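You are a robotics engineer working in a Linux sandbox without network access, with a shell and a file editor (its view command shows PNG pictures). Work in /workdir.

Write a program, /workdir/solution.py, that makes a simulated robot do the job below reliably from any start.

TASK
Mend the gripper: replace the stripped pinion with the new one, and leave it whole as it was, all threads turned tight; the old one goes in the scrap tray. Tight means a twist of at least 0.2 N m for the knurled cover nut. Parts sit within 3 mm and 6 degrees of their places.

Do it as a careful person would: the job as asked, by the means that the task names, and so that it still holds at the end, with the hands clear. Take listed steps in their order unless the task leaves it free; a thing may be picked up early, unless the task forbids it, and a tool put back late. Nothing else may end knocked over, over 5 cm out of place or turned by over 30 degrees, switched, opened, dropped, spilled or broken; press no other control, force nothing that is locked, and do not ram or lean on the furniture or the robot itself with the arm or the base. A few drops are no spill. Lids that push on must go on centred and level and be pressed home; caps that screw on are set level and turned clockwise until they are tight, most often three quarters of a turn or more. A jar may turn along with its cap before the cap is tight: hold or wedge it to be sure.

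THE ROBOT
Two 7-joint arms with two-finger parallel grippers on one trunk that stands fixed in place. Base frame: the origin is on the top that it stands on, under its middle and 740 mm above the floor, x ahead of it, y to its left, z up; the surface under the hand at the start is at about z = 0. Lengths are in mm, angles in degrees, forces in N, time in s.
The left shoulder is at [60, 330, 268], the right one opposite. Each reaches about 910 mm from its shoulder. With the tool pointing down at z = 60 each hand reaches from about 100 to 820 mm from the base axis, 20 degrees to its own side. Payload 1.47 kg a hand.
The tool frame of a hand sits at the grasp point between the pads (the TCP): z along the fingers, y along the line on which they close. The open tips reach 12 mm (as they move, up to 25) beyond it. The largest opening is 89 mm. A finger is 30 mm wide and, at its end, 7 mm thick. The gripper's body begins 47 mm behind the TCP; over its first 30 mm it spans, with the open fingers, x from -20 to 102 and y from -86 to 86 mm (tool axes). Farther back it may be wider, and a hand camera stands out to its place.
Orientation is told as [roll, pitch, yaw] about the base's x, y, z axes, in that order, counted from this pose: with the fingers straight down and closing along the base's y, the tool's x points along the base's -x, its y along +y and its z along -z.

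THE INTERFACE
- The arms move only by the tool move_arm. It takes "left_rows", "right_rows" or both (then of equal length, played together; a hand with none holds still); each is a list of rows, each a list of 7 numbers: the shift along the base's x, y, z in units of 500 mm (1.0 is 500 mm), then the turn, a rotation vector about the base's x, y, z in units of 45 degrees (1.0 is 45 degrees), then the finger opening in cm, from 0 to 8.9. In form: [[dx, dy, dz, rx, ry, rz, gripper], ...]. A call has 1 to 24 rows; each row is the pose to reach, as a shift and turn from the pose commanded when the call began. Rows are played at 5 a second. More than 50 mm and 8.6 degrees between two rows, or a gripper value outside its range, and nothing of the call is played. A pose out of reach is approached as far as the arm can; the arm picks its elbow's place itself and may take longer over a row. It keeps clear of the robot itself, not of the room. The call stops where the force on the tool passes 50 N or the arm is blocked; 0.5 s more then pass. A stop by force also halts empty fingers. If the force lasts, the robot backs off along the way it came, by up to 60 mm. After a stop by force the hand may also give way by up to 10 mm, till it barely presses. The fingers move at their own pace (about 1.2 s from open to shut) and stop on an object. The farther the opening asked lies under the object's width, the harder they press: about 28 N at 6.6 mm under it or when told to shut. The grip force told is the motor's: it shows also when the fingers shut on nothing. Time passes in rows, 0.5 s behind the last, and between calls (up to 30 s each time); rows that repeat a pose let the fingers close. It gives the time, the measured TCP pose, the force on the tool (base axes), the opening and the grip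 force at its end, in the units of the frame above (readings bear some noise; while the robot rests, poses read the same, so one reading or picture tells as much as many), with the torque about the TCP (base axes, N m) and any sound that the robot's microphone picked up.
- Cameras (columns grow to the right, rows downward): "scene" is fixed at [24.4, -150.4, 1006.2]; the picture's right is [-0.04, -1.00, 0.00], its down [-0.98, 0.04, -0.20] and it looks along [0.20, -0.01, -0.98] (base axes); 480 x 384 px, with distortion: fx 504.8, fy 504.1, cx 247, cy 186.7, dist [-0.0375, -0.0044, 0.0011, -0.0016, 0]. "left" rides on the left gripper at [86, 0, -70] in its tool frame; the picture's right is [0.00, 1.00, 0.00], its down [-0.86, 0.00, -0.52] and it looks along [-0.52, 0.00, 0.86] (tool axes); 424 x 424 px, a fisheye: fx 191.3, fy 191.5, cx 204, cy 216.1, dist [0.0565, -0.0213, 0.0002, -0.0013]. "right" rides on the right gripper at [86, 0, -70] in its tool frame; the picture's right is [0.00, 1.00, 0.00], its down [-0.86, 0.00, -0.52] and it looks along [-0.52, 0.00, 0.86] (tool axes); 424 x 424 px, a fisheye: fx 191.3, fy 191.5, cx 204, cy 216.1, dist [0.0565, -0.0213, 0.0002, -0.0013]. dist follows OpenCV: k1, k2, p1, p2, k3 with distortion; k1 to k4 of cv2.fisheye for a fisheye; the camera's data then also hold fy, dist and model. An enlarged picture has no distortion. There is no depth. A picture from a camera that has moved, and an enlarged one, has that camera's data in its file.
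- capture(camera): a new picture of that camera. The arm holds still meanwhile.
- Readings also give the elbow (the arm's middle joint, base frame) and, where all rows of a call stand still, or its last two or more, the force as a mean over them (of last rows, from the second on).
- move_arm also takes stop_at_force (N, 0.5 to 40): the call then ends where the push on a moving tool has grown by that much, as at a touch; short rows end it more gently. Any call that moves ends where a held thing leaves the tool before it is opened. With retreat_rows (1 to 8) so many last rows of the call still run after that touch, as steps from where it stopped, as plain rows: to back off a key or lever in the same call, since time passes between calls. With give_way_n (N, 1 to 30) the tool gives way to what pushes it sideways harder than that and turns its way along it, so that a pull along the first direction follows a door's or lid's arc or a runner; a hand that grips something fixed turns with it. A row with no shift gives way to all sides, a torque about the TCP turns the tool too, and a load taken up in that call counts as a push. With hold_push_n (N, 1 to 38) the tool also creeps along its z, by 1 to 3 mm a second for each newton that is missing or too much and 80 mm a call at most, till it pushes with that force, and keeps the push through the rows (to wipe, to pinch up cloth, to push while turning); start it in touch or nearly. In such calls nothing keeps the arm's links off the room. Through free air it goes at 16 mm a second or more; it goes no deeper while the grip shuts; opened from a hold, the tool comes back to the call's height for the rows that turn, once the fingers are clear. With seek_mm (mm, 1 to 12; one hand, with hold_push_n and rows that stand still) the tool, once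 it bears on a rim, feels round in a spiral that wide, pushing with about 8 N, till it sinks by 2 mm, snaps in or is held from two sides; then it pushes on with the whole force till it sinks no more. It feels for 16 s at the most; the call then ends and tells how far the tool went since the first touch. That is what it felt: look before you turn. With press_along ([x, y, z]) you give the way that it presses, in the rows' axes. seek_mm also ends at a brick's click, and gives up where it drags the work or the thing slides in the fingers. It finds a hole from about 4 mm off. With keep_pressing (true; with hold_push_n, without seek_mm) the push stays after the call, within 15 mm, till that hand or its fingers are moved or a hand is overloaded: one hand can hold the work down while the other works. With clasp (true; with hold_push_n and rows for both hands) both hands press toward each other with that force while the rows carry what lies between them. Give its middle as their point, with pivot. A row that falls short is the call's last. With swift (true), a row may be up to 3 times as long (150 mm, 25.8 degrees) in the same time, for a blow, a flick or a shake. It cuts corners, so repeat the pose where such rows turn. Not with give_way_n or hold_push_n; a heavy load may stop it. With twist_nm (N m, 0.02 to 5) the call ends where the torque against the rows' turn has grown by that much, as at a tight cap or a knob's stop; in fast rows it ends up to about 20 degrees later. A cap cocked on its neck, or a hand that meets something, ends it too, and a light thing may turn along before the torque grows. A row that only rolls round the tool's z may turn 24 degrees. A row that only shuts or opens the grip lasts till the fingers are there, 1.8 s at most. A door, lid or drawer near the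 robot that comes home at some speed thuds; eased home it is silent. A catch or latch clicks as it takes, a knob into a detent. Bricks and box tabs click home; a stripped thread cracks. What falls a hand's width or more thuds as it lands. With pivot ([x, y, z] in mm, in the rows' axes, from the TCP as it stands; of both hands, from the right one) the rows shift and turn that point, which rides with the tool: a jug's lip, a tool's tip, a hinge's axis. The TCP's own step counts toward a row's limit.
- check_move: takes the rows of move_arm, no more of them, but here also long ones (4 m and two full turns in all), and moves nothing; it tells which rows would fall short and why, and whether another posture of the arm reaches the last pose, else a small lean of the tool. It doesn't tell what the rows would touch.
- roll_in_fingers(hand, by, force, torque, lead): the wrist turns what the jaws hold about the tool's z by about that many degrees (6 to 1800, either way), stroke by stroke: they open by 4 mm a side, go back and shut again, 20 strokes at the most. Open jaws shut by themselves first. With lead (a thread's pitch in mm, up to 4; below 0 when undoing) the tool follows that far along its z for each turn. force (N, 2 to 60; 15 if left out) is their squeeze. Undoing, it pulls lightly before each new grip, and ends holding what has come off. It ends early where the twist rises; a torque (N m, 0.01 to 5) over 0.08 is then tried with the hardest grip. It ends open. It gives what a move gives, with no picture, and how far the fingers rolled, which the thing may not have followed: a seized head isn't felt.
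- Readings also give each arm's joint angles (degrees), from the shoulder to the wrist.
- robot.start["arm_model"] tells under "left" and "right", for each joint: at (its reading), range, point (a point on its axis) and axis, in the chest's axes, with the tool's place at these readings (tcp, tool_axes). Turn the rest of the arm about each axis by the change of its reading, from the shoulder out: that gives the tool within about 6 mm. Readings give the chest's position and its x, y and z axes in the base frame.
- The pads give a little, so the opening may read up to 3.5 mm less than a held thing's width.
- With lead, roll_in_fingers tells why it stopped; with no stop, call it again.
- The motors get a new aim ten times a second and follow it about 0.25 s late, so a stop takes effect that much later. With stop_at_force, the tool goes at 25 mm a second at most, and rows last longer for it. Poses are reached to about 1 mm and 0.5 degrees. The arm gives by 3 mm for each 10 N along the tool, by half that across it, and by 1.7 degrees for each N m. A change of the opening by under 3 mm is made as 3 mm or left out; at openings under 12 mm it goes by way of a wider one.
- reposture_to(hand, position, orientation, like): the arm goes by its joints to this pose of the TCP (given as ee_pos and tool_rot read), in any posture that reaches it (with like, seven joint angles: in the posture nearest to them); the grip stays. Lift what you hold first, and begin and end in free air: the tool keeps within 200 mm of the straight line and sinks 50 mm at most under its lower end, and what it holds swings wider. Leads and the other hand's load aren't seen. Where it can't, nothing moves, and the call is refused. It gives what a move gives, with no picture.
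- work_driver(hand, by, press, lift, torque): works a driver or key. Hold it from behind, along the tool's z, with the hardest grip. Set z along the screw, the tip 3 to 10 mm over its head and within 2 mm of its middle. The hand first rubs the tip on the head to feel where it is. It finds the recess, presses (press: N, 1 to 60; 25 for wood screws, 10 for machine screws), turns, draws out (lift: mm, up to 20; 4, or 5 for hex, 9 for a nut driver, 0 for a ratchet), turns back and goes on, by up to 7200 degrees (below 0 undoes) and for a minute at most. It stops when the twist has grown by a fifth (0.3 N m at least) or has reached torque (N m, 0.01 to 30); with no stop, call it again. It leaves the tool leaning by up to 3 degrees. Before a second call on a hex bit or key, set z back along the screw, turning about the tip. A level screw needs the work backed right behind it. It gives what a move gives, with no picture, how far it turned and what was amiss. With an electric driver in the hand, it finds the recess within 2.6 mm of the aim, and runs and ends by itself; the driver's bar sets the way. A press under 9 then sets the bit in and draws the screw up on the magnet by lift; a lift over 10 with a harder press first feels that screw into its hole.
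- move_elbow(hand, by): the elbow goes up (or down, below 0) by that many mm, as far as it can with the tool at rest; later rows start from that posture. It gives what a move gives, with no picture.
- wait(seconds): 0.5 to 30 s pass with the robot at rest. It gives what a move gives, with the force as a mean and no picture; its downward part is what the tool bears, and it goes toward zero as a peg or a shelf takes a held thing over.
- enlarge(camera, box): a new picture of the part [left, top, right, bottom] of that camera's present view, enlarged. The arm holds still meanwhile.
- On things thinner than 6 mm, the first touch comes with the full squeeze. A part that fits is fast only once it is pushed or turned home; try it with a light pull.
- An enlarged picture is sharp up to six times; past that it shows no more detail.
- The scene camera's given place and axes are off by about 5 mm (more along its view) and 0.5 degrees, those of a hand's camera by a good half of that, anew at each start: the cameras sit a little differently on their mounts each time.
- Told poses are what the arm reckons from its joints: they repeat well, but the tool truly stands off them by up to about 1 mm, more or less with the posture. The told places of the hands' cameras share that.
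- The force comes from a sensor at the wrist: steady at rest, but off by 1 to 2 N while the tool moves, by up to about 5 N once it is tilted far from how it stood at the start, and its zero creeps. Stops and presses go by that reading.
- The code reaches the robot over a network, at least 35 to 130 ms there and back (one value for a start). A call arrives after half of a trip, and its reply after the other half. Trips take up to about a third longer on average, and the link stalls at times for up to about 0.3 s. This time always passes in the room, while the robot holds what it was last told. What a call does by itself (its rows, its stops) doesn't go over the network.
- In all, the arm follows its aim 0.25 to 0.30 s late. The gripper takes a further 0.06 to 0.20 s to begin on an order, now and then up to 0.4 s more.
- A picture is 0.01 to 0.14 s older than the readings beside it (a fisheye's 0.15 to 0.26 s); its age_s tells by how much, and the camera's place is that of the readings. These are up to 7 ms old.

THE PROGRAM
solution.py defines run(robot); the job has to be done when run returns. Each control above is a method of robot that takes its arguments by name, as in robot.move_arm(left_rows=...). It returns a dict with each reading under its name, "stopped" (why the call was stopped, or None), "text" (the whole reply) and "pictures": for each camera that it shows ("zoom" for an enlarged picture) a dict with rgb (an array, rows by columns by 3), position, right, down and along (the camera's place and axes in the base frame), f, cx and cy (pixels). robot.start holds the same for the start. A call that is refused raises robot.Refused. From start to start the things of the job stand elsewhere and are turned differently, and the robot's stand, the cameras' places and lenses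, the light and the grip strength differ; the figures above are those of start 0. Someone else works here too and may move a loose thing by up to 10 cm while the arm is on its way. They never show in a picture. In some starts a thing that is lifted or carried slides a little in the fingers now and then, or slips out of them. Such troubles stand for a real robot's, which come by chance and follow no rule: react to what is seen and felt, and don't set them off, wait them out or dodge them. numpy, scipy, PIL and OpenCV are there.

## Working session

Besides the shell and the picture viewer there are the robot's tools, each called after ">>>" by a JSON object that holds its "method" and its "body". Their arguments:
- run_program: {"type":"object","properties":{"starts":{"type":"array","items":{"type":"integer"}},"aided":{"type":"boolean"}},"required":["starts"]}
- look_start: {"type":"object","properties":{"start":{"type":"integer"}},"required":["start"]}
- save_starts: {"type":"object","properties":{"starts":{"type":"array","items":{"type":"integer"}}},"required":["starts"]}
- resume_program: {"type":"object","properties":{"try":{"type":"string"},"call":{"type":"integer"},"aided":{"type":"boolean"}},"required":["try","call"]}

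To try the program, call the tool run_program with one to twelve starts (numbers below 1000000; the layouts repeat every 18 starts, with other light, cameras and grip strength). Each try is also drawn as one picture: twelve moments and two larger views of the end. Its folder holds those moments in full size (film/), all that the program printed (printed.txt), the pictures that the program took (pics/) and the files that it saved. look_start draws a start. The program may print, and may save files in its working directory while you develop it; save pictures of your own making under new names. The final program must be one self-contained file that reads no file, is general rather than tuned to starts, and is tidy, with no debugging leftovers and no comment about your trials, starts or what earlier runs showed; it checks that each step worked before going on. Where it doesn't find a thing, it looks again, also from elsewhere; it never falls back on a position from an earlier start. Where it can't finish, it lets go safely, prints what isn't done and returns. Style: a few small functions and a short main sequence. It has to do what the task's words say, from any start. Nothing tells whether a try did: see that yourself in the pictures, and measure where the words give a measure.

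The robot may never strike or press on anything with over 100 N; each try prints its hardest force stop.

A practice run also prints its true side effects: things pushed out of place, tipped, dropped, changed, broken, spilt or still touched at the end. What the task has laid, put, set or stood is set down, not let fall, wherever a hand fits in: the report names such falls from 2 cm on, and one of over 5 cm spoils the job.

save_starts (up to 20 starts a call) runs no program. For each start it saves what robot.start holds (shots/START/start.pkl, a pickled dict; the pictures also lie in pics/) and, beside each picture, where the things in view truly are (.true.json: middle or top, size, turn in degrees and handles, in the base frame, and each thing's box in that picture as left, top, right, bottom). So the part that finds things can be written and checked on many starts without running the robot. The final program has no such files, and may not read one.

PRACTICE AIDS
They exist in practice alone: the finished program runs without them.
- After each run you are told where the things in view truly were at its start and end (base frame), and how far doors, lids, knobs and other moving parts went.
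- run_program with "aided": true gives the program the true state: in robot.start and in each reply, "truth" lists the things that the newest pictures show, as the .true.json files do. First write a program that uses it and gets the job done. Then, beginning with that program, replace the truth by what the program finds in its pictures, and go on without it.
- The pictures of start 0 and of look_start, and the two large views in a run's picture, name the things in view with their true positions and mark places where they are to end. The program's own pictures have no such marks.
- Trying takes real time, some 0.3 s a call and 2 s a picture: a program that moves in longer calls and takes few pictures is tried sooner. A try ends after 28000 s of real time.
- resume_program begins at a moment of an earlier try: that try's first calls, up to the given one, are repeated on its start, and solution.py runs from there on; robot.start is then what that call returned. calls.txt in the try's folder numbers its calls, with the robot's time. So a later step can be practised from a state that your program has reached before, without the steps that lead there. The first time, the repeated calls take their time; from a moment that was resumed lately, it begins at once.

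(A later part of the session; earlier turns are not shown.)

```bash
cd /workdir/dev; cat src/a_head.py src/c_hand.py
```

```text
"""Mend the rack gripper: nuts off, cover off, change the pinion, cover on, nuts tight.

Lengths are in mm, angles in degrees, forces in N and twists in N m. The gripper that is being
mended is called the gearbox here, to tell it from the robot's own hands. A part's place is the
middle of its top face; its yaw is that of a hand that grips it, the fingers closing along its y.
"""
from contextlib import suppress
from dataclasses import dataclass, replace
from functools import cached_property
from itertools import chain, combinations, islice, product

import cv2
import numpy as np
from scipy.ndimage import gaussian_filter1d, maximum_filter1d
from scipy.optimize import differential_evolution, least_squares
from scipy.spatial.transform import Rotation

UP = np.array([0.0, 0.0, 1.0])
FLAT = np.array([1.0, 1.0, 0.0])


class Trouble(Exception):
    """A step did not work out."""


class NoWay(Trouble):
    """The hand cannot get there."""


class Slipped(Trouble):
    """The part is no longer in the fingers."""


# ---------------------------------------------------------------- geometry

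def wrap(angle, period=360.0):
    return (angle + period / 2) % period - period / 2


def heading(vector):
    return np.degrees(np.arctan2(vector[1], vector[0]))


def turned(yaw):
    return Rotation.from_euler('z', yaw, degrees=True)


def pitched(lean):
    return Rotation.from_euler('y', lean, degrees=True)


def span(a, b):
    """Distance between two places, seen from above."""
    return np.linalg.norm((np.asarray(a, float) - b)[..., :2], axis=-1)


def at_height(place, z):
    return place * FLAT + z * UP


def grid(centre, half, cell):
    """A level square of points round the centre."""
    line = np.arange(-round(half / cell), round(half / cell) + 1) * cell
    x, y = np.meshgrid(line, line, indexing='ij')
    return centre + np.stack([x, y, 0 * x], axis=-1)


@dataclass
class Pose:
    place: np.ndarray
    turn: Rotation

    @property
    def yaw(self):
        return heading(self.turn.apply([1, 0, 0]))

    @property
    def tilt(self):
        return np.degrees(np.arccos(np.clip(self.turn.apply(UP)[2], -1, 1)))

    def inverse(self):
        return Pose(-self.turn.inv().apply(self.place), self.turn.inv())

    def __call__(self, points):
        return np.asarray(points, float) @ self.turn.as_matrix().T + self.place

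    def __mul__(self, other):
        return Pose(self(other.place), self.turn * other.turn)


def level(place, yaw=0.0):
    return Pose(np.array(place, float), turned(yaw))


def any_yaw(place, step=15, first=0):
    return [level(place, first + yaw) for yaw in np.arange(0, 360, step)]


def leaning(lean):
    return Pose(np.zeros(3), pitched(lean))


@dataclass(eq=False)
class Box:
    """A box or, if it is square, the cylinder in it."""
    pose: Pose
    half: tuple

    @property
    def round(self):
        return self.half[0] == self.half[1]

    def distance(self, points):
        local = abs(self.pose.inverse()(points))
        if self.round:
            local[..., 0], local[..., 1] = span(local, 0), 0
        return np.linalg.norm(np.maximum(local - self.half, 0), axis=-1)

    def rise_over(self, points, margin):
        """How far points have to rise to be clear above the box."""
        up = self.pose.turn.inv().apply(UP) + 1e-9
        middle, half = -self.pose.inverse()(points) / up, np.add(self.half, margin) / abs(up)
        enter, leave = (middle - half).max(axis=-1), (middle + half).min(axis=-1)
        return np.where(enter < leave, leave, 0)

    def points(self):
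        """A lattice that fills the box, finer in a small one."""
        cell = 7 if max(self.half) < 30 else max(16, min(self.half) / 1.8)
        lines = [np.linspace(-h, h, 2 + int(2 * h / cell)) for h in self.half]
        return self.pose(np.stack(np.meshgrid(*lines), axis=-1).reshape(-1, 3))

    def corners(self):
        rim = ring(1, count=16)[:, 0] if self.round else np.array(list(product((-1, 1), (-1, 1), [0])))
        return self.pose(np.concatenate([rim - UP, rim + UP]) * self.half)


def boxes_at(pose, solids):
    return [Box(pose * level(middle), half) for middle, half in solids]


# ---------------------------------------------------------------- the parts

def ring(radius, z=0.0, y=0.0, count=32):
    """Edge points of a circle. Like every outline: rows of a point and the direction across the edge."""
    out = turned(np.arange(count) * 360 / count).apply([1, 0, 0])
    return np.stack([out * radius + [0, y, z], out], axis=1)


def edge(start, end, count):
    points = np.linspace(start, end, 2 * count + 1)[1::2]
    across = np.cross(np.subtract(end, start), UP) / span(end, start)
    return np.stack([points, np.tile(across, (count, 1))], axis=1)


def repeated(outline, count):
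    return np.concatenate([outline @ turned(k * 360 / count).as_matrix().T for k in range(count)])


@dataclass(eq=False)
class Kind:
    name: str
    tint: tuple          # lowest and highest log(red / green) and log(green / blue), the table's being zero
    outline: np.ndarray
    shaded: np.ndarray   # its outline in the shade of the fingers
    solids: list         # middles and half sizes of the boxes that hold it, from its foot up
    grip: float          # height of the TCP over its top
    period: float        # it looks the same after this turn
    entry: float         # how far it slides onto its shaft or studs

    @property
    def bulk(self):
        """Its widest solid."""
        return max(self.solids, key=lambda solid: solid[1])

    @property
    def half(self):
        return self.bulk[1]

    @property
    def height(self):
        return self.solids[0][1][2] - self.solids[0][0][2]

    @cached_property
    def pieces(self):
        """The corners of each of its solids."""
        return [box.corners() for box in boxes_at(level(np.zeros(3)), self.solids)]

    def lowest(self, pose):
        return min(pose(corners)[:, 2].min() for corners in self.pieces)


@dataclass(eq=False)
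class Part:
    kind: Kind
    seat: Pose           # where it rests on the gearbox
    pose: Pose           # where it was last seen; None if it has not been
    makeshift: tuple = None   # the solid by which it is gripped after a fall, in place of its top one

    @property
    def handle(self):
        return self.makeshift or self.kind.solids[-1]

    @property
    def width(self):
        return 2 * self.handle[1][0]


STUD_OFFSET = 47         # the two studs, from the gearbox's middle along its y
COVER_TOP = 101          # top of the cover's boss and of the tight nuts; the gearbox's pose is counted here
PINION_TOP = 96
RACK_HEIGHT = 10
THREAD_TURNS = 6
THREAD_PITCH = 1.0
TIGHT = 0.22             # the twist that a nut has to withstand
TOO_TIGHT = 0.4
GEARBOX_SOLIDS = [((0, 0, -97), (63, 53, 4)), ((0, 0, -70), (43, 33, 23)),               # base plate and motor
                  ((0, 0, -33.5), (93, 33, 13.5)), ((0, 0, -30.5), (12, 58, 10.5)),      # housing and lugs
                  *(((x, 0, 9.5), (11, 15, 29.5)) for x in (-61, 61)),                   # jaws
                  *(((0, y, -13), (4, 4, 7)) for y in (-STUD_OFFSET, 0, STUD_OFFSET))]   # studs and shaft

NUT_EDGES = np.concatenate([ring(3.3, count=24), ring(12.75, count=48)])
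COVER_EDGES = np.concatenate([
    ring(8.6), ring(12.3),
    repeated(np.concatenate([ring(3.6, -15, STUD_OFFSET, 12), edge((24, -58, -15), (24, 58, -15), 16),
                             edge((-24, 58, -15), (24, 58, -15), 8)]), 2)])
TEETH = repeated(np.concatenate([edge((15.5, 1.55, -16), (18, 0.6, -16), 2),
                                 edge((15.5, -1.55, -16), (18, -0.6, -16), 2),
                                 edge((13.4, 2.2, -16), (13.2, 3.1, -16), 1)]), 16)

NUT = Kind('nut', ((0.03, 0.35), (0.42, 2.0)), NUT_EDGES, np.concatenate([ring(3.3, count=24), ring(12.6, count=48)]),
           [((0, 0, -12.5), (8, 8, 2.5)), ((0, 0, -5), (13, 13, 5))], 14.5, 1, 3)
FLIPPED_NUT = replace(NUT, outline=np.concatenate([ring(3.3, count=24), ring(8), ring(12.75, -5, count=48)]))
COVER = Kind('cover', ((-2.0, -1.5), (-0.3, -0.2)), COVER_EDGES, COVER_EDGES,
             [((0, 0, -17.5), (24, 58, 2.5)), ((0, 0, -7.5), (13, 13, 7.5))], 12, 180, 15)
NEW_PINION = Kind('new pinion', ((-0.02, 0.022), (0.07, 0.12)),
                  np.concatenate([ring(4.2, -0.2), ring(8.05, -0.8), TEETH]),
                  np.concatenate([ring(4.65), ring(7.25), TEETH]),
                  [((0, 0, -21), (18, 18, 5)), ((0, 0, -8), (8, 8, 8))], 11.5, 22.5, 19)
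OLD_PINION = replace(NEW_PINION, name='stripped pinion', tint=((0.08, 0.2), (0.35, 0.6)))
CLOSED = replace(COVER, name='closed gearbox', outline=np.concatenate([
    COVER_EDGES[abs(COVER_EDGES[:, 0, 1]) < 32], repeated(NUT_EDGES + [[0, STUD_OFFSET, 0], [0, 0, 0]], 2)]))
GOOD_FIT = 0.42

TRAY_TINT = ((0.35, -0.15), (2.0, 0.25))
TRAY_HALF = (50, 65, 14)
TRAY_WALLS = [*(((x, 0, 0), (2, 65, 14)) for x in (-48, 48)), *(((0, y, 0), (50, 2, 14)) for y in (-63, 63))]
TRAY_FLOOR = 4
PAPER_TINT = ((-0.02, 0.04), (0.1, 0.16))
LEAFLET_HALF = (30, 210, 149)    # with the prop behind its sheet
LEAFLET_LEAN = 27
LEAFLET_DEPTH = 90               # how far its prop reaches back from its middle


# ---------------------------------------------------------------- the robot

MAST_SOLIDS = [((0, 0, 0), (52, 52, 75)), ((25, 0, 95), (53, 27, 22)), ((-20, 0, 0), (45, 45, 1000))]
ARM_BASE_HALF = (64, 64, 345)
CAMERA_PLACE = (-86, 0, 70)
WRIST = 155              # the wrist turns this far to either side
REACH = (175, 690)       # from the shoulder, with the fingers down
SHOULDER_HEIGHT = 268
WRIST_PLACE = (76, 247)  # the wrist's middle, off the tool's axis and along it
ARM_LENGTH = 640         # from the shoulder to there, with the elbow not quite straight
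ARM_LINKS = (298, 349)   # upper arm and forearm
LEAST_BEND = 20          # between forearm and tool; a straighter wrist may flip over
STRETCH = 380            # nearer than this to the shoulder, the elbow swings out backward
LOW = 40                 # parts are carried this high over the table
CRUISE = 200             # the hand passes over the gearbox at this height
HIGH = 330               # and over everything at this one
LEANS = range(-60, 61, 10)   # the hand can lean this far, its camera down or up
IN_REACH, NO_POSTURE = 'every row is in reach', 'no clear posture'    # verdicts of check_move
TRIES = 5
FIRST_TURN = 35          # after this turn a nut has taken its thread


class Hand:
    """One arm. A stop is its x, y, z, its yaw, counted as the wrist winds, and its lean about the closing line."""

    def __init__(self, robot, side):
        self.robot, self.side, self.sign = robot, side, 1 if side == 'left' else -1
        self.shoulder = FLAT * np.add(robot.start['arm_model'][side]['point'][0], robot.start['chest position'])
        self.mount = np.zeros(6)     # correction of its camera's place
        self.slack = 13              # room left beside a part that it reaches for
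        self.load = None             # the part in the fingers
        self.hold = None             # that part's pose in the hand
        self.read(robot.start)
        self.opening = min(self.width, 89)
        self.first_pose = self.pose

    def read(self, reply):
        angles = reply[self.side + '_tool_rot']
        self.pose = Pose(np.array(reply[self.side + '_ee_pos']), Rotation.from_euler('xyz', angles, degrees=True))
        self.joints = reply[self.side + '_joint angles']
        self.stop = self.stop_at(self.pose, self.sign * self.joints[6])
        self.width = reply[self.side + '_width']
        self.twist = reply[self.side + '_wrist_torque'][2]
        if self.load and self.width < self.load.width / 2:
            part, self.load = self.load, None
            below = level(at_height(self.pose.place, part.kind.height), (self.pose * self.hold).yaw)
            part.pose = part.seat if span(self.pose.place, part.seat.place) < 15 else below
            dev_log('SLIPPED', part.kind.name, self.stop)  #DEV
            raise Slipped(f'the {part.kind.name} slipped out of the fingers')
        return reply

    def easy_yaw(self, place):
        """The yaw at which the wrist is in the middle of its range."""
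        return heading(place[:3] - self.shoulder) + 180

    def winding(self, stop):
        return stop[3] - self.easy_yaw(stop)

    def stop_at(self, pose, winding=0.0):
        near = self.easy_yaw(pose.place) + winding
        lean = -np.degrees(np.arcsin(pose.turn.apply([1, 0, 0])[2]))
        return np.array([*pose.place, near + wrap(pose.yaw - near), lean * (abs(lean) > 4.5)])

    def stop_for(self, pose):
        """The stop, wound like the present one, at which the held part has that pose."""
        return self.stop_at(pose * self.hold.inverse(), self.winding(self.stop))

    def reaches(self, places, margin=0):
        distance = span(places, self.shoulder)
        return (distance > REACH[0] + margin) & (distance < REACH[1] - margin)

    def is_at_ease(self, path):
        """Whether the arm is long enough for the stops and its wrist stays bent at them."""
        shoulders = np.array([pose_at(stop).inverse()(at_height(self.shoulder, SHOULDER_HEIGHT)) for stop in path])
        aside, above = span(shoulders, 0) - WRIST_PLACE[0], shoulders[:, 2] - WRIST_PLACE[1]
        length, (upper, fore) = np.hypot(aside, above), ARM_LINKS
        fold = np.arccos(np.clip((fore ** 2 + length ** 2 - upper ** 2) / (2 * fore * length), -1, 1))
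        return (length < ARM_LENGTH).all() and (np.degrees(np.arctan2(aside, above) - fold) > LEAST_BEND).all()

    def solids(self):
        """Fingers, their links, the camera, its counterpart, the gripper's body and the wrist."""
        pad = (self.width if self.load else self.opening) / 2
        return [((0, pad + 6.5, 0), (15, 6.5, 25)), ((0, -pad - 6.5, 0), (15, 6.5, 25)),
                ((0, 0, 51), (20, pad + 42, 26)), ((-62, 0, 80), (45, 30, 33)), ((45, 0, 132), (20, 25, 26)),
                ((0, 0, 140), (40, 66, 63)), ((0, 0, 255), (110, 110, 50))]

    def body_points(self, with_load=True):
        boxes = boxes_at(level(np.zeros(3)), self.solids())
        if self.load and with_load:
            boxes += boxes_at(self.hold, self.load.kind.solids)
        return np.concatenate([box.points() for box in boxes])

    def rows(self, path):
        """The rows for a path. One with little turn also takes any stray tilt out of the hand."""
        changes = np.asarray(path) - self.stop
        start = self.pose if abs(changes[:, 3]).max() < 20 else pose_at(self.stop)
        rows = []
        for stop, change in zip(path, changes):
            turn = (pose_at(stop).turn * start.turn.inv()).as_rotvec(degrees=True) + 1e-9
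            turn += 360 * round((change[3] - turn[2]) / 360) * np.sign(turn[2]) * turn / np.linalg.norm(turn)
            rows.append([*change[:3] / 500, *turn / 45, self.opening / 10])
        return {self.side + '_rows': np.array(rows).tolist()}

    def check(self, path):
        try:
< truncated lines 359-384 >
...)
            if not self.can_follow(path[:24]):
                return False
            self.play(path[:24])
            self.straighten()
            stops = path[24:]
        return True

    def rise(self, height, **options):
        return self.follow(raised(self.stop, height), **options)

    def back_away(self, stop):
        """Draws the empty hand back from that stop along its axis, as far as the arm reaches."""
        with suppress(NoWay):
            self.follow(backed(stop, 50), step=25)

    def is_held_back(self):
        """Pulls upward lightly; true if what the hand grips does not come along."""
        start = self.stop[2]
        return self.rise(9, step=1.2, stop_at_force=8) or self.stop[2] < start + 4

    def roll(self, angle, pace=23.5, **guards):
        """Turns on the spot, counter-clockwise from above, by pace degrees a row."""
        return self.play(spaced([self.stop, rolled(self.stop, angle)], 1, pace), **guards)

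    def roll_room(self, direction, posts):
        """How far the hand can turn on the spot in that direction, its camera staying well off the posts."""
        angles = np.arange(0, np.clip(WRIST - direction * self.winding(self.stop), 1, 2 * WRIST))
        cameras = self.stop[:3] + turned(self.stop[3] + direction * angles).apply(CAMERA_PLACE)
        gaps = np.min([post.distance(cameras) for post in posts], axis=0)
        for angle in np.arange(min(angles[gaps < min(gaps[0], 42)], default=angles[-1]), 1, -15):
            if self.can_follow(spaced([self.stop, rolled(self.stop, direction * (angle + 4))], 1, 23.5)):
                return angle
        return 0.0

    def reposture(self, stop, like):
        self.read(self.robot.reposture_to(hand=self.side, position=stop[:3].tolist(), orientation=[0, 0, wrap(stop[3])],
                                          like=[float(angle) for angle in like]))

    def straighten(self):
        """In free air, turns a shoulder that has drifted back in line with the hand, which keeps its place."""
        if abs(self.joints[2]) > 15 and self.stop[2] > CRUISE - 5 and not self.stop[4]:
            aside = heading(self.stop[:3] - self.shoulder)
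            with suppress(self.robot.Refused):
                self.reposture(self.stop, [-self.sign * aside, self.joints[1], 0, self.joints[3], 0, self.joints[5],
                                           self.sign * self.winding(self.stop)])

    def stand(self, count=1, **options):
        rows = [[0, 0, 0, 0, 0, 0, self.opening / 10]] * count
        self.read(self.robot.move_arm(**{self.side + '_rows': rows}, **options))

    def seek(self):
        """Presses the held part on lightly and feels round until it sinks."""
        self.stand(2, hold_push_n=5, seek_mm=4)
        self.rest()

    def fingers(self, opening):
        if abs(opening - self.opening) > 1:
            self.opening = opening
            self.stand()

    def open_for(self, part):
        self.fingers(part.width + 2 * self.slack)

    def shut_on(self, part):
        """Shuts the fingers as hard as they go; true if they stop at the part's width, or on a fallen part at all."""
        self.fingers(0)
        return abs(self.width - part.width) < 4 or bool(part.makeshift and self.width > part.width / 2)

    def release(self):
        part, self.load = self.load, None
        self.open_for(part)
        pose = self.pose * self.hold
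        part.pose, part.makeshift = level(pose(part.kind.bulk[0]) - part.kind.bulk[0], pose.yaw), None
        return part

    def rest(self):
        self.read(self.robot.wait(seconds=0.5))

    def look(self, place=None, radius=0):
        """A picture of the whole view or, enlarged, of the surroundings of a place."""
        self.rest()
        if place is None:
            return remounted(self.robot.capture(camera=self.side)['pictures'][self.side], self.mount)
        lens, place = self.robot.start['pictures'][self.side], (self.first_pose * self.pose.inverse())(place)
        half = np.clip(radius * pixels_per_mm(lens, place), 36, 115)
        middle = np.clip(project(lens, place), half, len(lens['rgb']) - 1 - half)
        box = [int(value) for value in (*middle - half, *middle + half)]
        return remounted(self.robot.enlarge(camera=self.side, box=box)['pictures']['zoom'], self.mount)


def pose_at(stop):
    return Pose(stop[:3], turned(stop[3]) * pitched(stop[4]))


def raised(stop, height):
    return stop + [0, 0, height, 0, 0]


def backed(stop, distance):
    return moved_to(stop, pose_at(stop)(distance * UP))


def rolled(stop, angle):
    return stop + [0, 0, 0, angle, 0]


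def moved_to(stop, place):
    return np.append(place, stop[3:])


def with_height(stop, z):
    return raised(stop, z - stop[2])


def spaced(stops, step, turn):
    """The path through the stops, the first left out, in steps no longer than step and turn."""
    path = []
    for a, b in zip(stops, stops[1:]):
        count = max(np.linalg.norm(b[:3] - a[:3]) / step, np.linalg.norm((b - a)[3:] * [1, 1.5]) / turn)
        path.extend(np.linspace(a, b, 1 + int(np.ceil(count - 1e-6)))[1:])
    return path or [stops[-1]]


class Bench:
    """What is known of the things on the table."""

    def __init__(self, robot):
        self.robot = robot
        self.hands = [Hand(robot, 'left'), Hand(robot, 'right')]
        self.worker, self.helper = self.hands
        self.posts = boxes_at(level(np.zeros(3)), MAST_SOLIDS + [(hand.shoulder, ARM_BASE_HALF) for hand in self.hands])
        self.gearbox = self.tray = self.leaflet = None
        self.parts = []
        self.tried_grips = []

    def list_parts(self):
        tight = [self.gearbox * level([0, y, 0]) for y in (STUD_OFFSET, -STUD_OFFSET)]
        shaft = self.gearbox * level((PINION_TOP - COVER_TOP) * UP)
        self.nuts = [Part(NUT, pose * level(THREAD_TURNS * THREAD_PITCH * UP), pose) for pose in tight]
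        self.cover = Part(COVER, self.gearbox, self.gearbox)
        self.old, self.new = Part(OLD_PINION, shaft, shaft), Part(NEW_PINION, shaft, None)
        self.parts = [*self.nuts, self.cover, self.old, self.new]

    def backdrop(self):
        """All that lies behind the leaflet, where a wall may be."""
        depth = self.gearbox.inverse()(self.leaflet.pose.place)[1]
        return Box(self.gearbox * level([0, depth + np.sign(depth) * (LEAFLET_DEPTH + 500), 0]), (2000, 500, 2000))

    def obstacles(self, *but):
        boxes = boxes_at(self.tray.pose, TRAY_WALLS) if self.tray and self.tray not in but else []
        if self.leaflet:
            boxes += [self.leaflet, self.backdrop()]
        if self.gearbox:
            boxes += boxes_at(self.gearbox, GEARBOX_SOLIDS)
        for part in self.parts:
            if part.pose and part not in but and all(hand.load is not part for hand in self.hands):
                boxes += boxes_at(part.pose, part.kind.solids)
        return boxes

    def in_tray(self, place, margin=0):
        return bool(self.tray) and (abs(self.tray.pose.inverse()(place)[:2]) < np.array(TRAY_HALF[:2]) - margin).all()

    def floor(self, place):
        return TRAY_FLOOR * self.in_tray(place)

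    def standing(self, kind, place, yaw):
        """The pose of a part that stands on the table or in the tray."""
        return level(at_height(place, self.floor(place) + kind.height), yaw)

    def gaps(self, hand, path, but=None, with_load=True):
        """For each obstacle and each post of the robot, how near the hand and its load come to it on that path."""
        body = hand.body_points(with_load)
        points = np.array([pose_at(stop)(body) for stop in path])
        gripper = points[:, body[:, 2] < 204]
        return np.array([box.distance(points).min() for box in self.obstacles(but)] +
                        [box.distance(gripper).min() for box in self.posts])

    def room(self, places):
        """How far places on the table are from everything."""
        boxes = [*self.obstacles(), *self.posts, self.tray]
        return np.min([box.distance(at_height(places, 10)) for box in boxes], axis=0)

    def hiders(self, part):
        loads = [boxes_at(hand.pose * hand.hold, hand.load.kind.solids) for hand in self.hands if hand.load]
        return [*self.obstacles(part, self.tray), *self.posts, *chain(*loads)]

    def sightings(self, pic, part, least=0.4):
        """Where on the table the picture shows something like the part, or that share of it, the likeliest first."""
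        kind = part.kind
        view = TopView(pic, at_height(self.gearbox.place, kind.height + kind.bulk[0][2]))
        hiders = self.hiders(part)
        found = [self.standing(kind, pose.place, pose.yaw) for pose in view.patches(kind.tint, kind.half, least, 1.8)
                 if in_sight(pic['position'], pose.place[None], hiders)[0]
                 and any(hand.reaches(pose.place) for hand in self.hands)]
        return sorted(found, key=lambda pose: span(pose.place, (part.pose or self.gearbox).place))

    def notice(self, pic):
        """Follows the tray and the loose parts if the picture shows that they have been moved."""
        self.tray = spot_tray(pic, self.gearbox.place) or self.tray
        for part in self.parts:
            if part.pose is None or (part.pose.place[2] < 50 and all(hand.load is not part for hand in self.hands)):
                for pose in self.sightings(pic, part, 0.85 if part.pose else 0.4)[:1]:
                    if part.pose is None or 20 < span(pose.place, part.pose.place) < 130:
                        dev_log('NOTICED', part.kind.name, part.pose and part.pose.place, pose.place)  #DEV
                        part.pose = pose


def route_to(hand, goal, height, turning, via=()):
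    """The way to over a stop, round the shoulder and no lower than height.

    Turning tells for each place the shares of the turn that is done, of the first lean and of the last one.
    """
    done, first_lean, last_lean = turning
    corners = np.array([hand.stop[:3], *via, goal[:3]]) - hand.shoulder
    knots = np.cumsum([0, *span(corners[1:], corners[:-1]) + 1])
    way = np.linspace(0, knots[-1], len(done))
    bearings = np.interp(way, knots, [wrap(heading(corner)) for corner in corners])
    places = hand.shoulder + turned(bearings).apply([1, 0, 0]) * np.interp(way, knots, span(corners, 0))[:, None]
    windings = np.interp(done, [0, 1], [hand.winding(hand.stop), hand.winding(goal)])
    places[:, 2] = np.linspace(hand.stop[2], goal[2], len(done)).clip(height)
    return np.column_stack([places, bearings + 180 + windings, first_lean * hand.stop[4] + last_lean * goal[4]])


def lowered(bench, hand, ways):
    """The ways as low as they are clear, so that a part that slips has not far to fall."""
    ground, body = grid(at_height(hand.pose.place, 0), 700, 6), hand.body_points()
    hurdles = [box for box in bench.obstacles() if box.half[2] < HIGH]
    skyline = np.max([box.rise_over(ground, 13) for box in hurdles], axis=0).clip(LOW).astype(np.float32)
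    for way in ways:
        way = way * [1, 1, 0, 1, 1]
        points = np.array([pose_at(stop)(body) for stop in way])
        rises = np.nan_to_num(sample(skyline, (points - ground[0, 0])[..., 1::-1] / 6), nan=LOW) - points[..., 2]
        yield np.array([raised(stop, rise) for stop, rise in zip(way, maximum_filter1d(rises.max(axis=1), 3))])


def routes(bench, hand, goal):
    """Ways to over a stop, the hand turning all along, early, late or upright; with a load, the low ones first."""
    def low():
        vias = [[pose([125, 0, 0])] for pose in any_yaw(bench.gearbox.place, 30, bench.gearbox.yaw)]
        ways = [route_to(hand, goal, 0, turning, via) for via, turning in product([[], *vias], turnings)]
        ways = lowered(bench, hand, ways)
        ways = [way for way in ways if way[:, 2].max() < HIGH and hand.reaches(way[1:-1, :3], -30).all()]
        yield from sorted(ways, key=lambda way: way[1:, 2] ** 2 @ (span(way[1:], way[:-1]) + 1))

    def high(*heights):
        heights = sorted({max(height, min(hand.stop[2], goal[2])) for height in heights})
        return (route_to(hand, goal, height, turning) for height in heights for turning in turnings)

    share = np.linspace(0, 1, 22)
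    early, middle, late = np.clip([4 * share, 2 * share - 0.5, 4 * share - 3], 0, 1)
    turnings = [(done, 1 - done, done) for done in (share, early, late)]
    if hand.stop[4] or goal[4]:
        turnings.append((middle, 1 - early, late))
    if not bench.leaflet:
        return high(HIGH)
    return chain(low(), high(CRUISE, HIGH)) if hand.load else chain(high(min(goal[2], CRUISE), CRUISE, HIGH), low())


def travel(bench, hand, goals, hover=0.0, but=None):
    """Brings the hand to hover over the first of the goals that it can get down to, and returns that goal."""
    def is_free(goal):
        path = spaced([raised(backed(goal, hover), 60), backed(goal, hover), goal], 15, 1)
        return hand.is_at_ease([backed(goal, hover), goal]) and bench.gaps(hand, path, but).min() > 0.5

    def is_clear(route):
        at_ends = np.minimum(bench.gaps(hand, route[:1]), bench.gaps(hand, route[-1:], with_load=False) + 1)
        least = np.clip(at_ends - 2, 0.5, 8)
        return hand.is_at_ease(route[1:]) and (bench.gaps(hand, spaced(route, 30, 15)) > least).all()

    hand.straighten()
    for goal in islice(filter(is_free, goals), 20):
        near = backed(goal, hover)
        for route in islice(filter(is_clear, routes(bench, hand, near)), 3):
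            verdict = hand.check([*route, near, goal])
            if NO_POSTURE in verdict:
                break
            if IN_REACH in verdict and hand.pursue(list(route)) and hand.pursue([near]):
                return goal
    raise NoWay(f'the {hand.side} hand finds no way there')


def ranked(bench, hand, poses, but=None):
    """The stops for these poses of the hand: those with much room and little turning first."""
    def merit(stop):
        room = np.minimum(bench.gaps(hand, [stop, raised(stop, 30)], but), 20).sum()
        turning = 0.01 * abs(stop[3] - hand.stop[3]) + 0.015 * abs(hand.winding(stop))
        return room - 0.5 * span(stop[:3], middle) - turning

    middle = np.mean([pose.place for pose in poses], axis=0)
    stops = [hand.stop_at(pose) for pose in poses]
    return sorted((stop for stop in stops if abs(hand.winding(stop)) < WRIST), key=merit, reverse=True)


def withdraw(bench, hand):
    """Takes the hand up and away from the gearbox, to its own side."""
    bearing = heading(bench.gearbox.place - hand.shoulder)
    places = hand.shoulder + turned(bearing + hand.sign * np.arange(70, 0, -15)).apply([STRETCH, 0, HIGH + 70])
    travel(bench, hand, chain.from_iterable(ranked(bench, hand, any_yaw(place, 45)) for place in places))


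def park(bench, hand):
    """Puts an arm out to its side, with its shoulder turned away from the work."""
    y = hand.sign * max(430.0, hand.sign * bench.gearbox.place[1] + 300)
    hand.reposture(np.array([340, y, 500, -90 * hand.sign]), like=[70, -42, -62, 97, -38, 115, 100])
```

```bash
cd /workdir/dev; sed -n 100,140p src/c_hand.py
```

```text
            turn += 360 * round((change[3] - turn[2]) / 360) * np.sign(turn[2]) * turn / np.linalg.norm(turn)
            rows.append([*change[:3] / 500, *turn / 45, self.opening / 10])
        return {self.side + '_rows': np.array(rows).tolist()}

    def check(self, path):
        try:
            return self.robot.check_move(**self.rows(path))['text']
        except self.robot.Refused as refusal:
            return str(refusal)

    def can_follow(self, path):
        return IN_REACH in self.check(path)

    def play(self, path, **guards):
        """Plays one call; true if one of the guards ended it."""
        reply = self.read(self.robot.move_arm(**self.rows(path), **guards))
        if reply['stopped']:
            self.rest()
        if reply['stopped'] and not guards:
            raise Trouble(f"the {self.side} arm was held up: {reply['stopped']}")
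        if 'out of reach' in reply['text']:
            raise NoWay(f'the {self.side} arm does not reach that far')
        return bool(reply['stopped'])

    def follow(self, *stops, step=45.0, **guards):
        path = spaced([self.stop, *stops], step, 7.5)
        return any(self.play(path[k:k + 24], **guards) for k in range(0, len(path), 24))

    def pursue(self, stops):
        """Follows a long way as far as the arm proves able to; true if that is to its end."""
        while stops:
            path = spaced([self.stop, *stops], 28 if self.load else 45, 7.5)
            if not self.can_follow(path[:24]):
                return False
            self.play(path[:24])
            self.straighten()
            stops = path[24:]
        return True

    def rise(self, height, **options):
        return self.follow(raised(self.stop, height), **options)
```

```bash
cd /workdir/dev; sed -n 1,300p src/d_job.py
```

```text
# ---------------------------------------------------------------- looking round

def overviews(bench, hand, centre):
    """Pictures from high up: from over the centre first, then from places round it."""
    for shift in ([0, 0, 0], [0, -170, 0], [0, 170, 0], [150, -170, 0], [150, 170, 0], [-100, 0, 0]):
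        poses = [level(at_height(centre + shift, z), yaw) * level([ahead, 0, 0])
                 for yaw, ahead, z in product((0, 45, -45, 90, -90), (86, 0), (HIGH + 50, HIGH))]
        stops = [hand.stop_at(pose) for pose in poses if STRETCH - 30 < span(pose.place, hand.shoulder) < REACH[1]]
        try:
            travel(bench, hand, [stop for stop in stops if abs(hand.winding(stop)) < WRIST])
        except NoWay:
            continue
        yield hand.look()


def find_gearbox(bench):
    """Its rough pose: from the first pictures, or else from new ones."""
    ahead = np.array([300.0, 0, 0])
    first = bench.robot.start['pictures']
    for pic in chain((first[name] for name in ('left', 'right', 'scene')),
                     *(overviews(bench, hand, ahead + [0, 150 * hand.sign, 0]) for hand in bench.hands)):
        pose = spot_gearbox(pic, ahead)
        if pose:
            return pose
    raise Trouble('the gripper to be mended is not to be seen')


def views_round(bench, hand, centre, radius, height=CRUISE, aside=0, hiders=()):
    """Enlarged pictures of a place, with the camera on different sides of it and past the hiders."""
    pics, outward = [], (centre - hand.shoulder) * FLAT
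    easier = 75 * np.sign(STRETCH - span(outward, 0)) * outward / span(outward, 0)
    for winding, rise in ((-110, 40), (-35, 0), (40, 30), (115, 0)):
        yaw = hand.easy_yaw(centre) + winding
        poses = [level(at_height(centre + share * easier, z + rise), yaw + off) * level([0, y, 0])
                 for share, y, z, off in product((0, 1, 2), (aside, -aside, 0), (height, CRUISE), (0, 20, -20, 40))]
        with suppress(NoWay):
            travel(bench, hand, [hand.stop_at(pose) for pose in poses if hand.reaches(pose.place)
                                 and in_sight(pose(CAMERA_PLACE), centre[None], hiders).all()])
            pics.append(hand.look(centre, radius))
    return pics


def survey(bench):
    """Finds everything, chooses the arm that does the work and calibrates its camera."""
    for hand in bench.hands:
        hand.follow(with_height(hand.stop, HIGH + 70))
    bench.gearbox = find_gearbox(bench)
    if not bench.worker.reaches(bench.gearbox.place, STUD_OFFSET):
        bench.worker, bench.helper = bench.helper, bench.worker
    hand = bench.worker
    park(bench, bench.helper)
    for overview in overviews(bench, hand, bench.gearbox.place):
        bench.gearbox = spot_gearbox(overview, bench.gearbox.place) or bench.gearbox
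        bench.leaflet = spot_leaflet(overview, bench.gearbox.place) or bench.leaflet
        bench.notice(overview)
        if bench.tray and bench.leaflet:
            break
    if not bench.tray:
        raise Trouble('the scrap tray is not to be seen')
    hand.fingers(60)
    hand.mount, bench.gearbox = calibrate(views_round(bench, hand, bench.gearbox.place, 75), bench.gearbox)
    hand.slack = 5
    dev_log('CAL', hand.mount, bench.gearbox.place, bench.gearbox.yaw, 'tray', bench.tray.pose.place, 'leaflet', bench.leaflet and bench.leaflet.pose.place)  #DEV
    bench.list_parts()
    bench.notice(remounted(overview, hand.mount))


def sees(hand, part, reach):
    """Looks closely at where the part should be; true, and its pose is taken, if it stands there."""
    kind = part.kind
    pic = hand.look(part.pose.place - kind.height / 2 * UP, kind.half[1] + reach + 8)
    pose, score = measure(pic, kind, part.pose, reach, swing=min(kind.period / 2, 11.25))
    if score < GOOD_FIT or (kind is NUT and score < measure(pic, FLIPPED_NUT, pose, 5)[1]):
        return False
    part.pose = pose
    return True


def sits_at(hand, part, place):
    """Lets go of the part and looks closely at it; true if it sits at that place on the gearbox."""
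    hand.open_for(part)
    hand.rise(50)
    pic = hand.look(place, part.kind.half[1] + 16)
    pose, score = measure(pic, part.kind, level(place, part.pose.yaw), 4, depth=14, swing=min(part.kind.period / 2, 6))
    if score > GOOD_FIT:
        part.pose = pose
    sight = (place - pic['position']) / np.linalg.norm(place - pic['position'])
    across, along = np.linalg.norm(np.cross(pose.place - place, sight)), (pose.place - place) @ sight
    dev_log('SITS', part.kind.name, 'across', across, 'along', along)  #DEV
    if score < GOOD_FIT or across > 2 or abs(along) > 4:
        return False
    part.pose = level(place, pose.yaw)
    return True


def colour_masks(bench, hand, part, centre, radius, **viewpoint):
    """Views of a place from several sides, and where each shows the part's colour on no other part."""
    pics = views_round(bench, hand, centre, radius, **viewpoint)
    if len(pics) < 2:
        raise NoWay(f'the {hand.side} camera cannot be brought round the {part.kind.name}')
    table = TopView(hand.look(), centre).table
    views = [TopView(pic, centre, 1.2 * radius, radius / 120, table) for pic in pics]
    others = [Box(box.pose, np.add(box.half, 1.5)).corners() for other in bench.parts
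              if other.pose and other is not part and bench.cover not in (part, other)
              for box in boxes_at(other.pose, other.kind.solids)]
    paper = [Box(bench.leaflet.pose, np.add(LEAFLET_HALF, 5))] if bench.leaflet else []
    tint = np.add(part.kind.tint, [[0, 0], [bench.in_tray(centre), 0]])    # the tray reddens what lies in it
    return views, [view.mask(tint) & ~view.mask(TRAY_TINT) & ~view.silhouette(others) & view.in_sight(paper, down_to=0)
                   for view in views]


def locate(bench, hand, part):
    """Looks from afar, then closely, round where the part should be; true, and its pose is taken, if it lies there."""
    kind, centre = part.kind, at_height(part.pose.place, 50)
    places = (grid(centre * FLAT, 125, 5).reshape(-1, 1, 3) + np.arange(5, 125, 5)[:, None] * UP).reshape(-1, 3)
    places = places[np.all([box.distance(places) > 9 for box in bench.posts + [bench.leaflet] if box], axis=0)]
    centre = densest(*colour_masks(bench, hand, part, centre, 160), 2 * kind.half[1], places)
    if centre is None:
        return False
    hiders = [box for box in bench.hiders(part) if box.distance(centre) > 0]
    views, masks = colour_masks(bench, hand, part, centre, 1.3 * kind.half[1] + 20,
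                                height=centre[2] + 90, aside=120, hiders=hiders)
    pose = lying_pose(views, masks, hiders, kind, centre, bench.floor(centre))
    part.pose = pose or part.pose
    return bool(pose)


def guesses(bench, hand, part):
    """Where to look for a part: where it was, wherever a wider view shows something like it, and on the gearbox."""
    centre = bench.gearbox.place
    if part.pose:
        centre = part.pose.place
        yield part.pose
    for pic in chain(overviews(bench, hand, centre), overviews(bench, hand, bench.gearbox.place)):
        bench.notice(pic)
        yield from bench.sightings(pic, part)[:2]
    yield part.seat


# ---------------------------------------------------------------- handling

def square_grips(bench, hand, part):
    """The stops at which the upright hand takes the standing part, the best first: the cover lengthwise if it can."""
    def stops(step, backs):
        poses = any_yaw(part.pose.place + part.kind.grip * UP, step, part.pose.yaw)
        return ranked(bench, hand, [pose * level([back, 0, 0]) for back in backs for pose in poses], but=part)

    if part is bench.cover:
        yield from stops(180, [0])
    yield from stops(7.5, [0, -6] if part is bench.new else [0])


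def righting(body, kind, hold, leans=LEANS):
    """How near to upright a hand with these points can stand a part that is held so; its lean and height then."""
    options = []
    for lean in leans:
        pose, fingers = leaning(lean) * hold, leaning(lean)(body)[:, 2].min()
        fall = kind.lowest(pose) - fingers
        options.append((pose.tilt + 0.05 * abs(lean) + 5 * max(fall - 12, 0), lean, -fingers - min(fall, 0)))
    return min(options)


def leaning_grips(bench, hand, part, anyhow=False):
    """The stops at which the hand takes the part as it lies, across its handle or anyhow; first those that right it."""
    handle, body = boxes_at(part.pose, [part.handle])[0], hand.body_points()
    across, along, axis = handle.pose.turn.as_matrix().T
    lines = turned(np.arange(0, 360, 7.5)).apply([0, 1, 0])
    skews = abs(lines @ axis) if handle.round else np.linalg.norm(np.cross(lines, across), axis=1)
    yaws = np.arange(0, 360, 15) if anyhow and handle.round else 7.5 * np.flatnonzero(skews < skews.min() + 0.15)
    shifts = ((-8, 6), (8, 6), (0, 6)) if anyhow else ((0, 0), (0, 6))
    poses = []
    for end, lean, (aside, extra) in product([0] if handle.round else [-38, 0, 38], (0, -20, 20, -30, 40, 60), shifts):
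        point = handle.pose.place + end * along
        sink = leaning(lean)([[15, 0, -25], [-15, 0, -25]])[:, 2].min()
        offset = leaning(lean) * level([aside - 15 * np.sin(np.radians(lean)), 0, 14 + extra])
        offset.place[2] = max(offset.place[2], handle.corners()[:, 2].min() + 2 - point[2] - sink)
        poses += [level(point, yaw) * offset for yaw in yaws]

    def effort(stop):
        hold = pose_at(stop).inverse() * part.pose
        return max(righting(body, part.kind, hold)[0], 20) // 15, hold.tilt // 15

    def is_untried(stop):
        return all(np.linalg.norm(stop - tried) > 15 for tried in bench.tried_grips)

    yield from sorted(filter(is_untried, ranked(bench, hand, poses, but=part)), key=effort)


def close_in(hand, goal):
    """Advances the open fingers to the stop or until they touch; false if that is well short of it."""
    hand.follow(backed(goal, 30))
    if not hand.follow(goal, step=4, stop_at_force=6):
        return True
    near = np.linalg.norm((hand.stop - goal)[:3]) < 7
    hand.follow(backed(hand.stop, 2 if near else 40))
    return near


def reach_for(bench, hand, part):
    """Brings the open fingers round the standing part; false if it does not stand where it was thought to."""
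    def grips():
        return chain(square_grips(bench, hand, part), leaning_grips(bench, hand, part))

    part.makeshift = None
    hand.open_for(part)
    with suppress(NoWay):
        travel(bench, hand, (with_height(backed(stop, 50), CRUISE) for stop in grips()))
        if sees(hand, part, 16):
            seen = part.pose
            goal = travel(bench, hand, grips(), hover=50, but=part)
            return sees(hand, part, 5) and close_in(hand, moved_to(goal, goal[:3] + part.pose.place - seen.place))
    return False


def reach_for_fallen(bench, hand, part):
    """The same for a part that has been seen to lie any way up, on the table or on something."""
    kind, pose = part.kind, part.pose
    if pose.tilt < 15 and kind.lowest(pose) < bench.floor(pose.place) + 3:
        part.pose = bench.standing(kind, pose.place, pose.yaw)
        if reach_for(bench, hand, part):
            return True
        part.pose = pose
    handles = [kind.solids[-1], kind.bulk] if pose.tilt < 40 and kind is not NUT else [kind.bulk]
    for anyhow, part.makeshift in product((False, True), handles):
        hand.open_for(part)
        with suppress(NoWay):
            goal = travel(bench, hand, leaning_grips(bench, hand, part, anyhow), hover=50, but=part)
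            bench.tried_grips.append(goal)
            return close_in(hand, goal)
    raise NoWay(f'the {hand.side} hand cannot get at the {kind.name}')


def lift(hand, part):
    """Draws the gripped part up, the way the hand came; false if a light pull does not free it."""
    hold = hand.pose.inverse() * part.pose
    hand.load, hand.hold = part, Pose(hold.place * [1, 0, 1], hold.turn)
    start, way = hand.stop, 45 if hand.stop[4] else part.kind.entry + 7
    if hand.is_held_back() or hand.follow(backed(hand.stop, way), step=4, stop_at_force=12):
        hand.follow(start, step=4, stop_at_force=12)
        hand.load = None
    return hand.load is part


def grab(hand, part):
    """Shuts the fingers on the part and lifts it; if it does not come, the hand draws back without it."""
    start = hand.stop
    with suppress(Slipped):
        if hand.shut_on(part) and lift(hand, part):
            return True
    hand.fingers(max(hand.width, part.width) + 2 * hand.slack)
    hand.back_away(start)
    return False


def pick_up(bench, hand, part):
    """Tries to pick the part up from about where it is thought to be."""
    for _ in range(TRIES):
        if part.pose.tilt > 0.1 or not reach_for(bench, hand, part):
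            believed = part.pose
            bench.notice(hand.look())
            if part.pose is not believed and hand.reaches(part.pose.place):
                continue
            if not hand.reaches(part.pose.place) or not locate(bench, hand, part):
                break
            if not reach_for_fallen(bench, hand, part):
                continue
        if grab(hand, part):
            break


def take(bench, hand, part):
    """Finds the part and picks it up. What lies out of the hand's reach, the other arm brings nearer."""
    for guess in islice(guesses(bench, hand, part), 2 * TRIES):
        part.pose = guess
        if hand is bench.worker and not hand.reaches(guess.place):
            with_helper(bench, part, set_between)
        with suppress(NoWay):
            pick_up(bench, hand, part)
        if hand.load is part:
            return
    raise Trouble(f'the {part.kind.name} could not be picked up')


def carry(bench, hand, part, deliver):
    """Takes the part and delivers it. One that is lost on the way is taken again, and stood up if it had toppled."""
    for _ in range(2 * TRIES):
        try:
            if hand.load is not part:
                take(bench, hand, part)
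            if (part.makeshift or hand.hold.tilt > 4) and deliver is not to_tray:
                set_aside(bench, hand)
            elif deliver(bench, hand):
                return
        except Slipped as slip:
            print(slip)
    raise Trouble(f'the {part.kind.name} could not be brought to its place')


def with_helper(bench, part, deliver):
    withdraw(bench, bench.worker)
```

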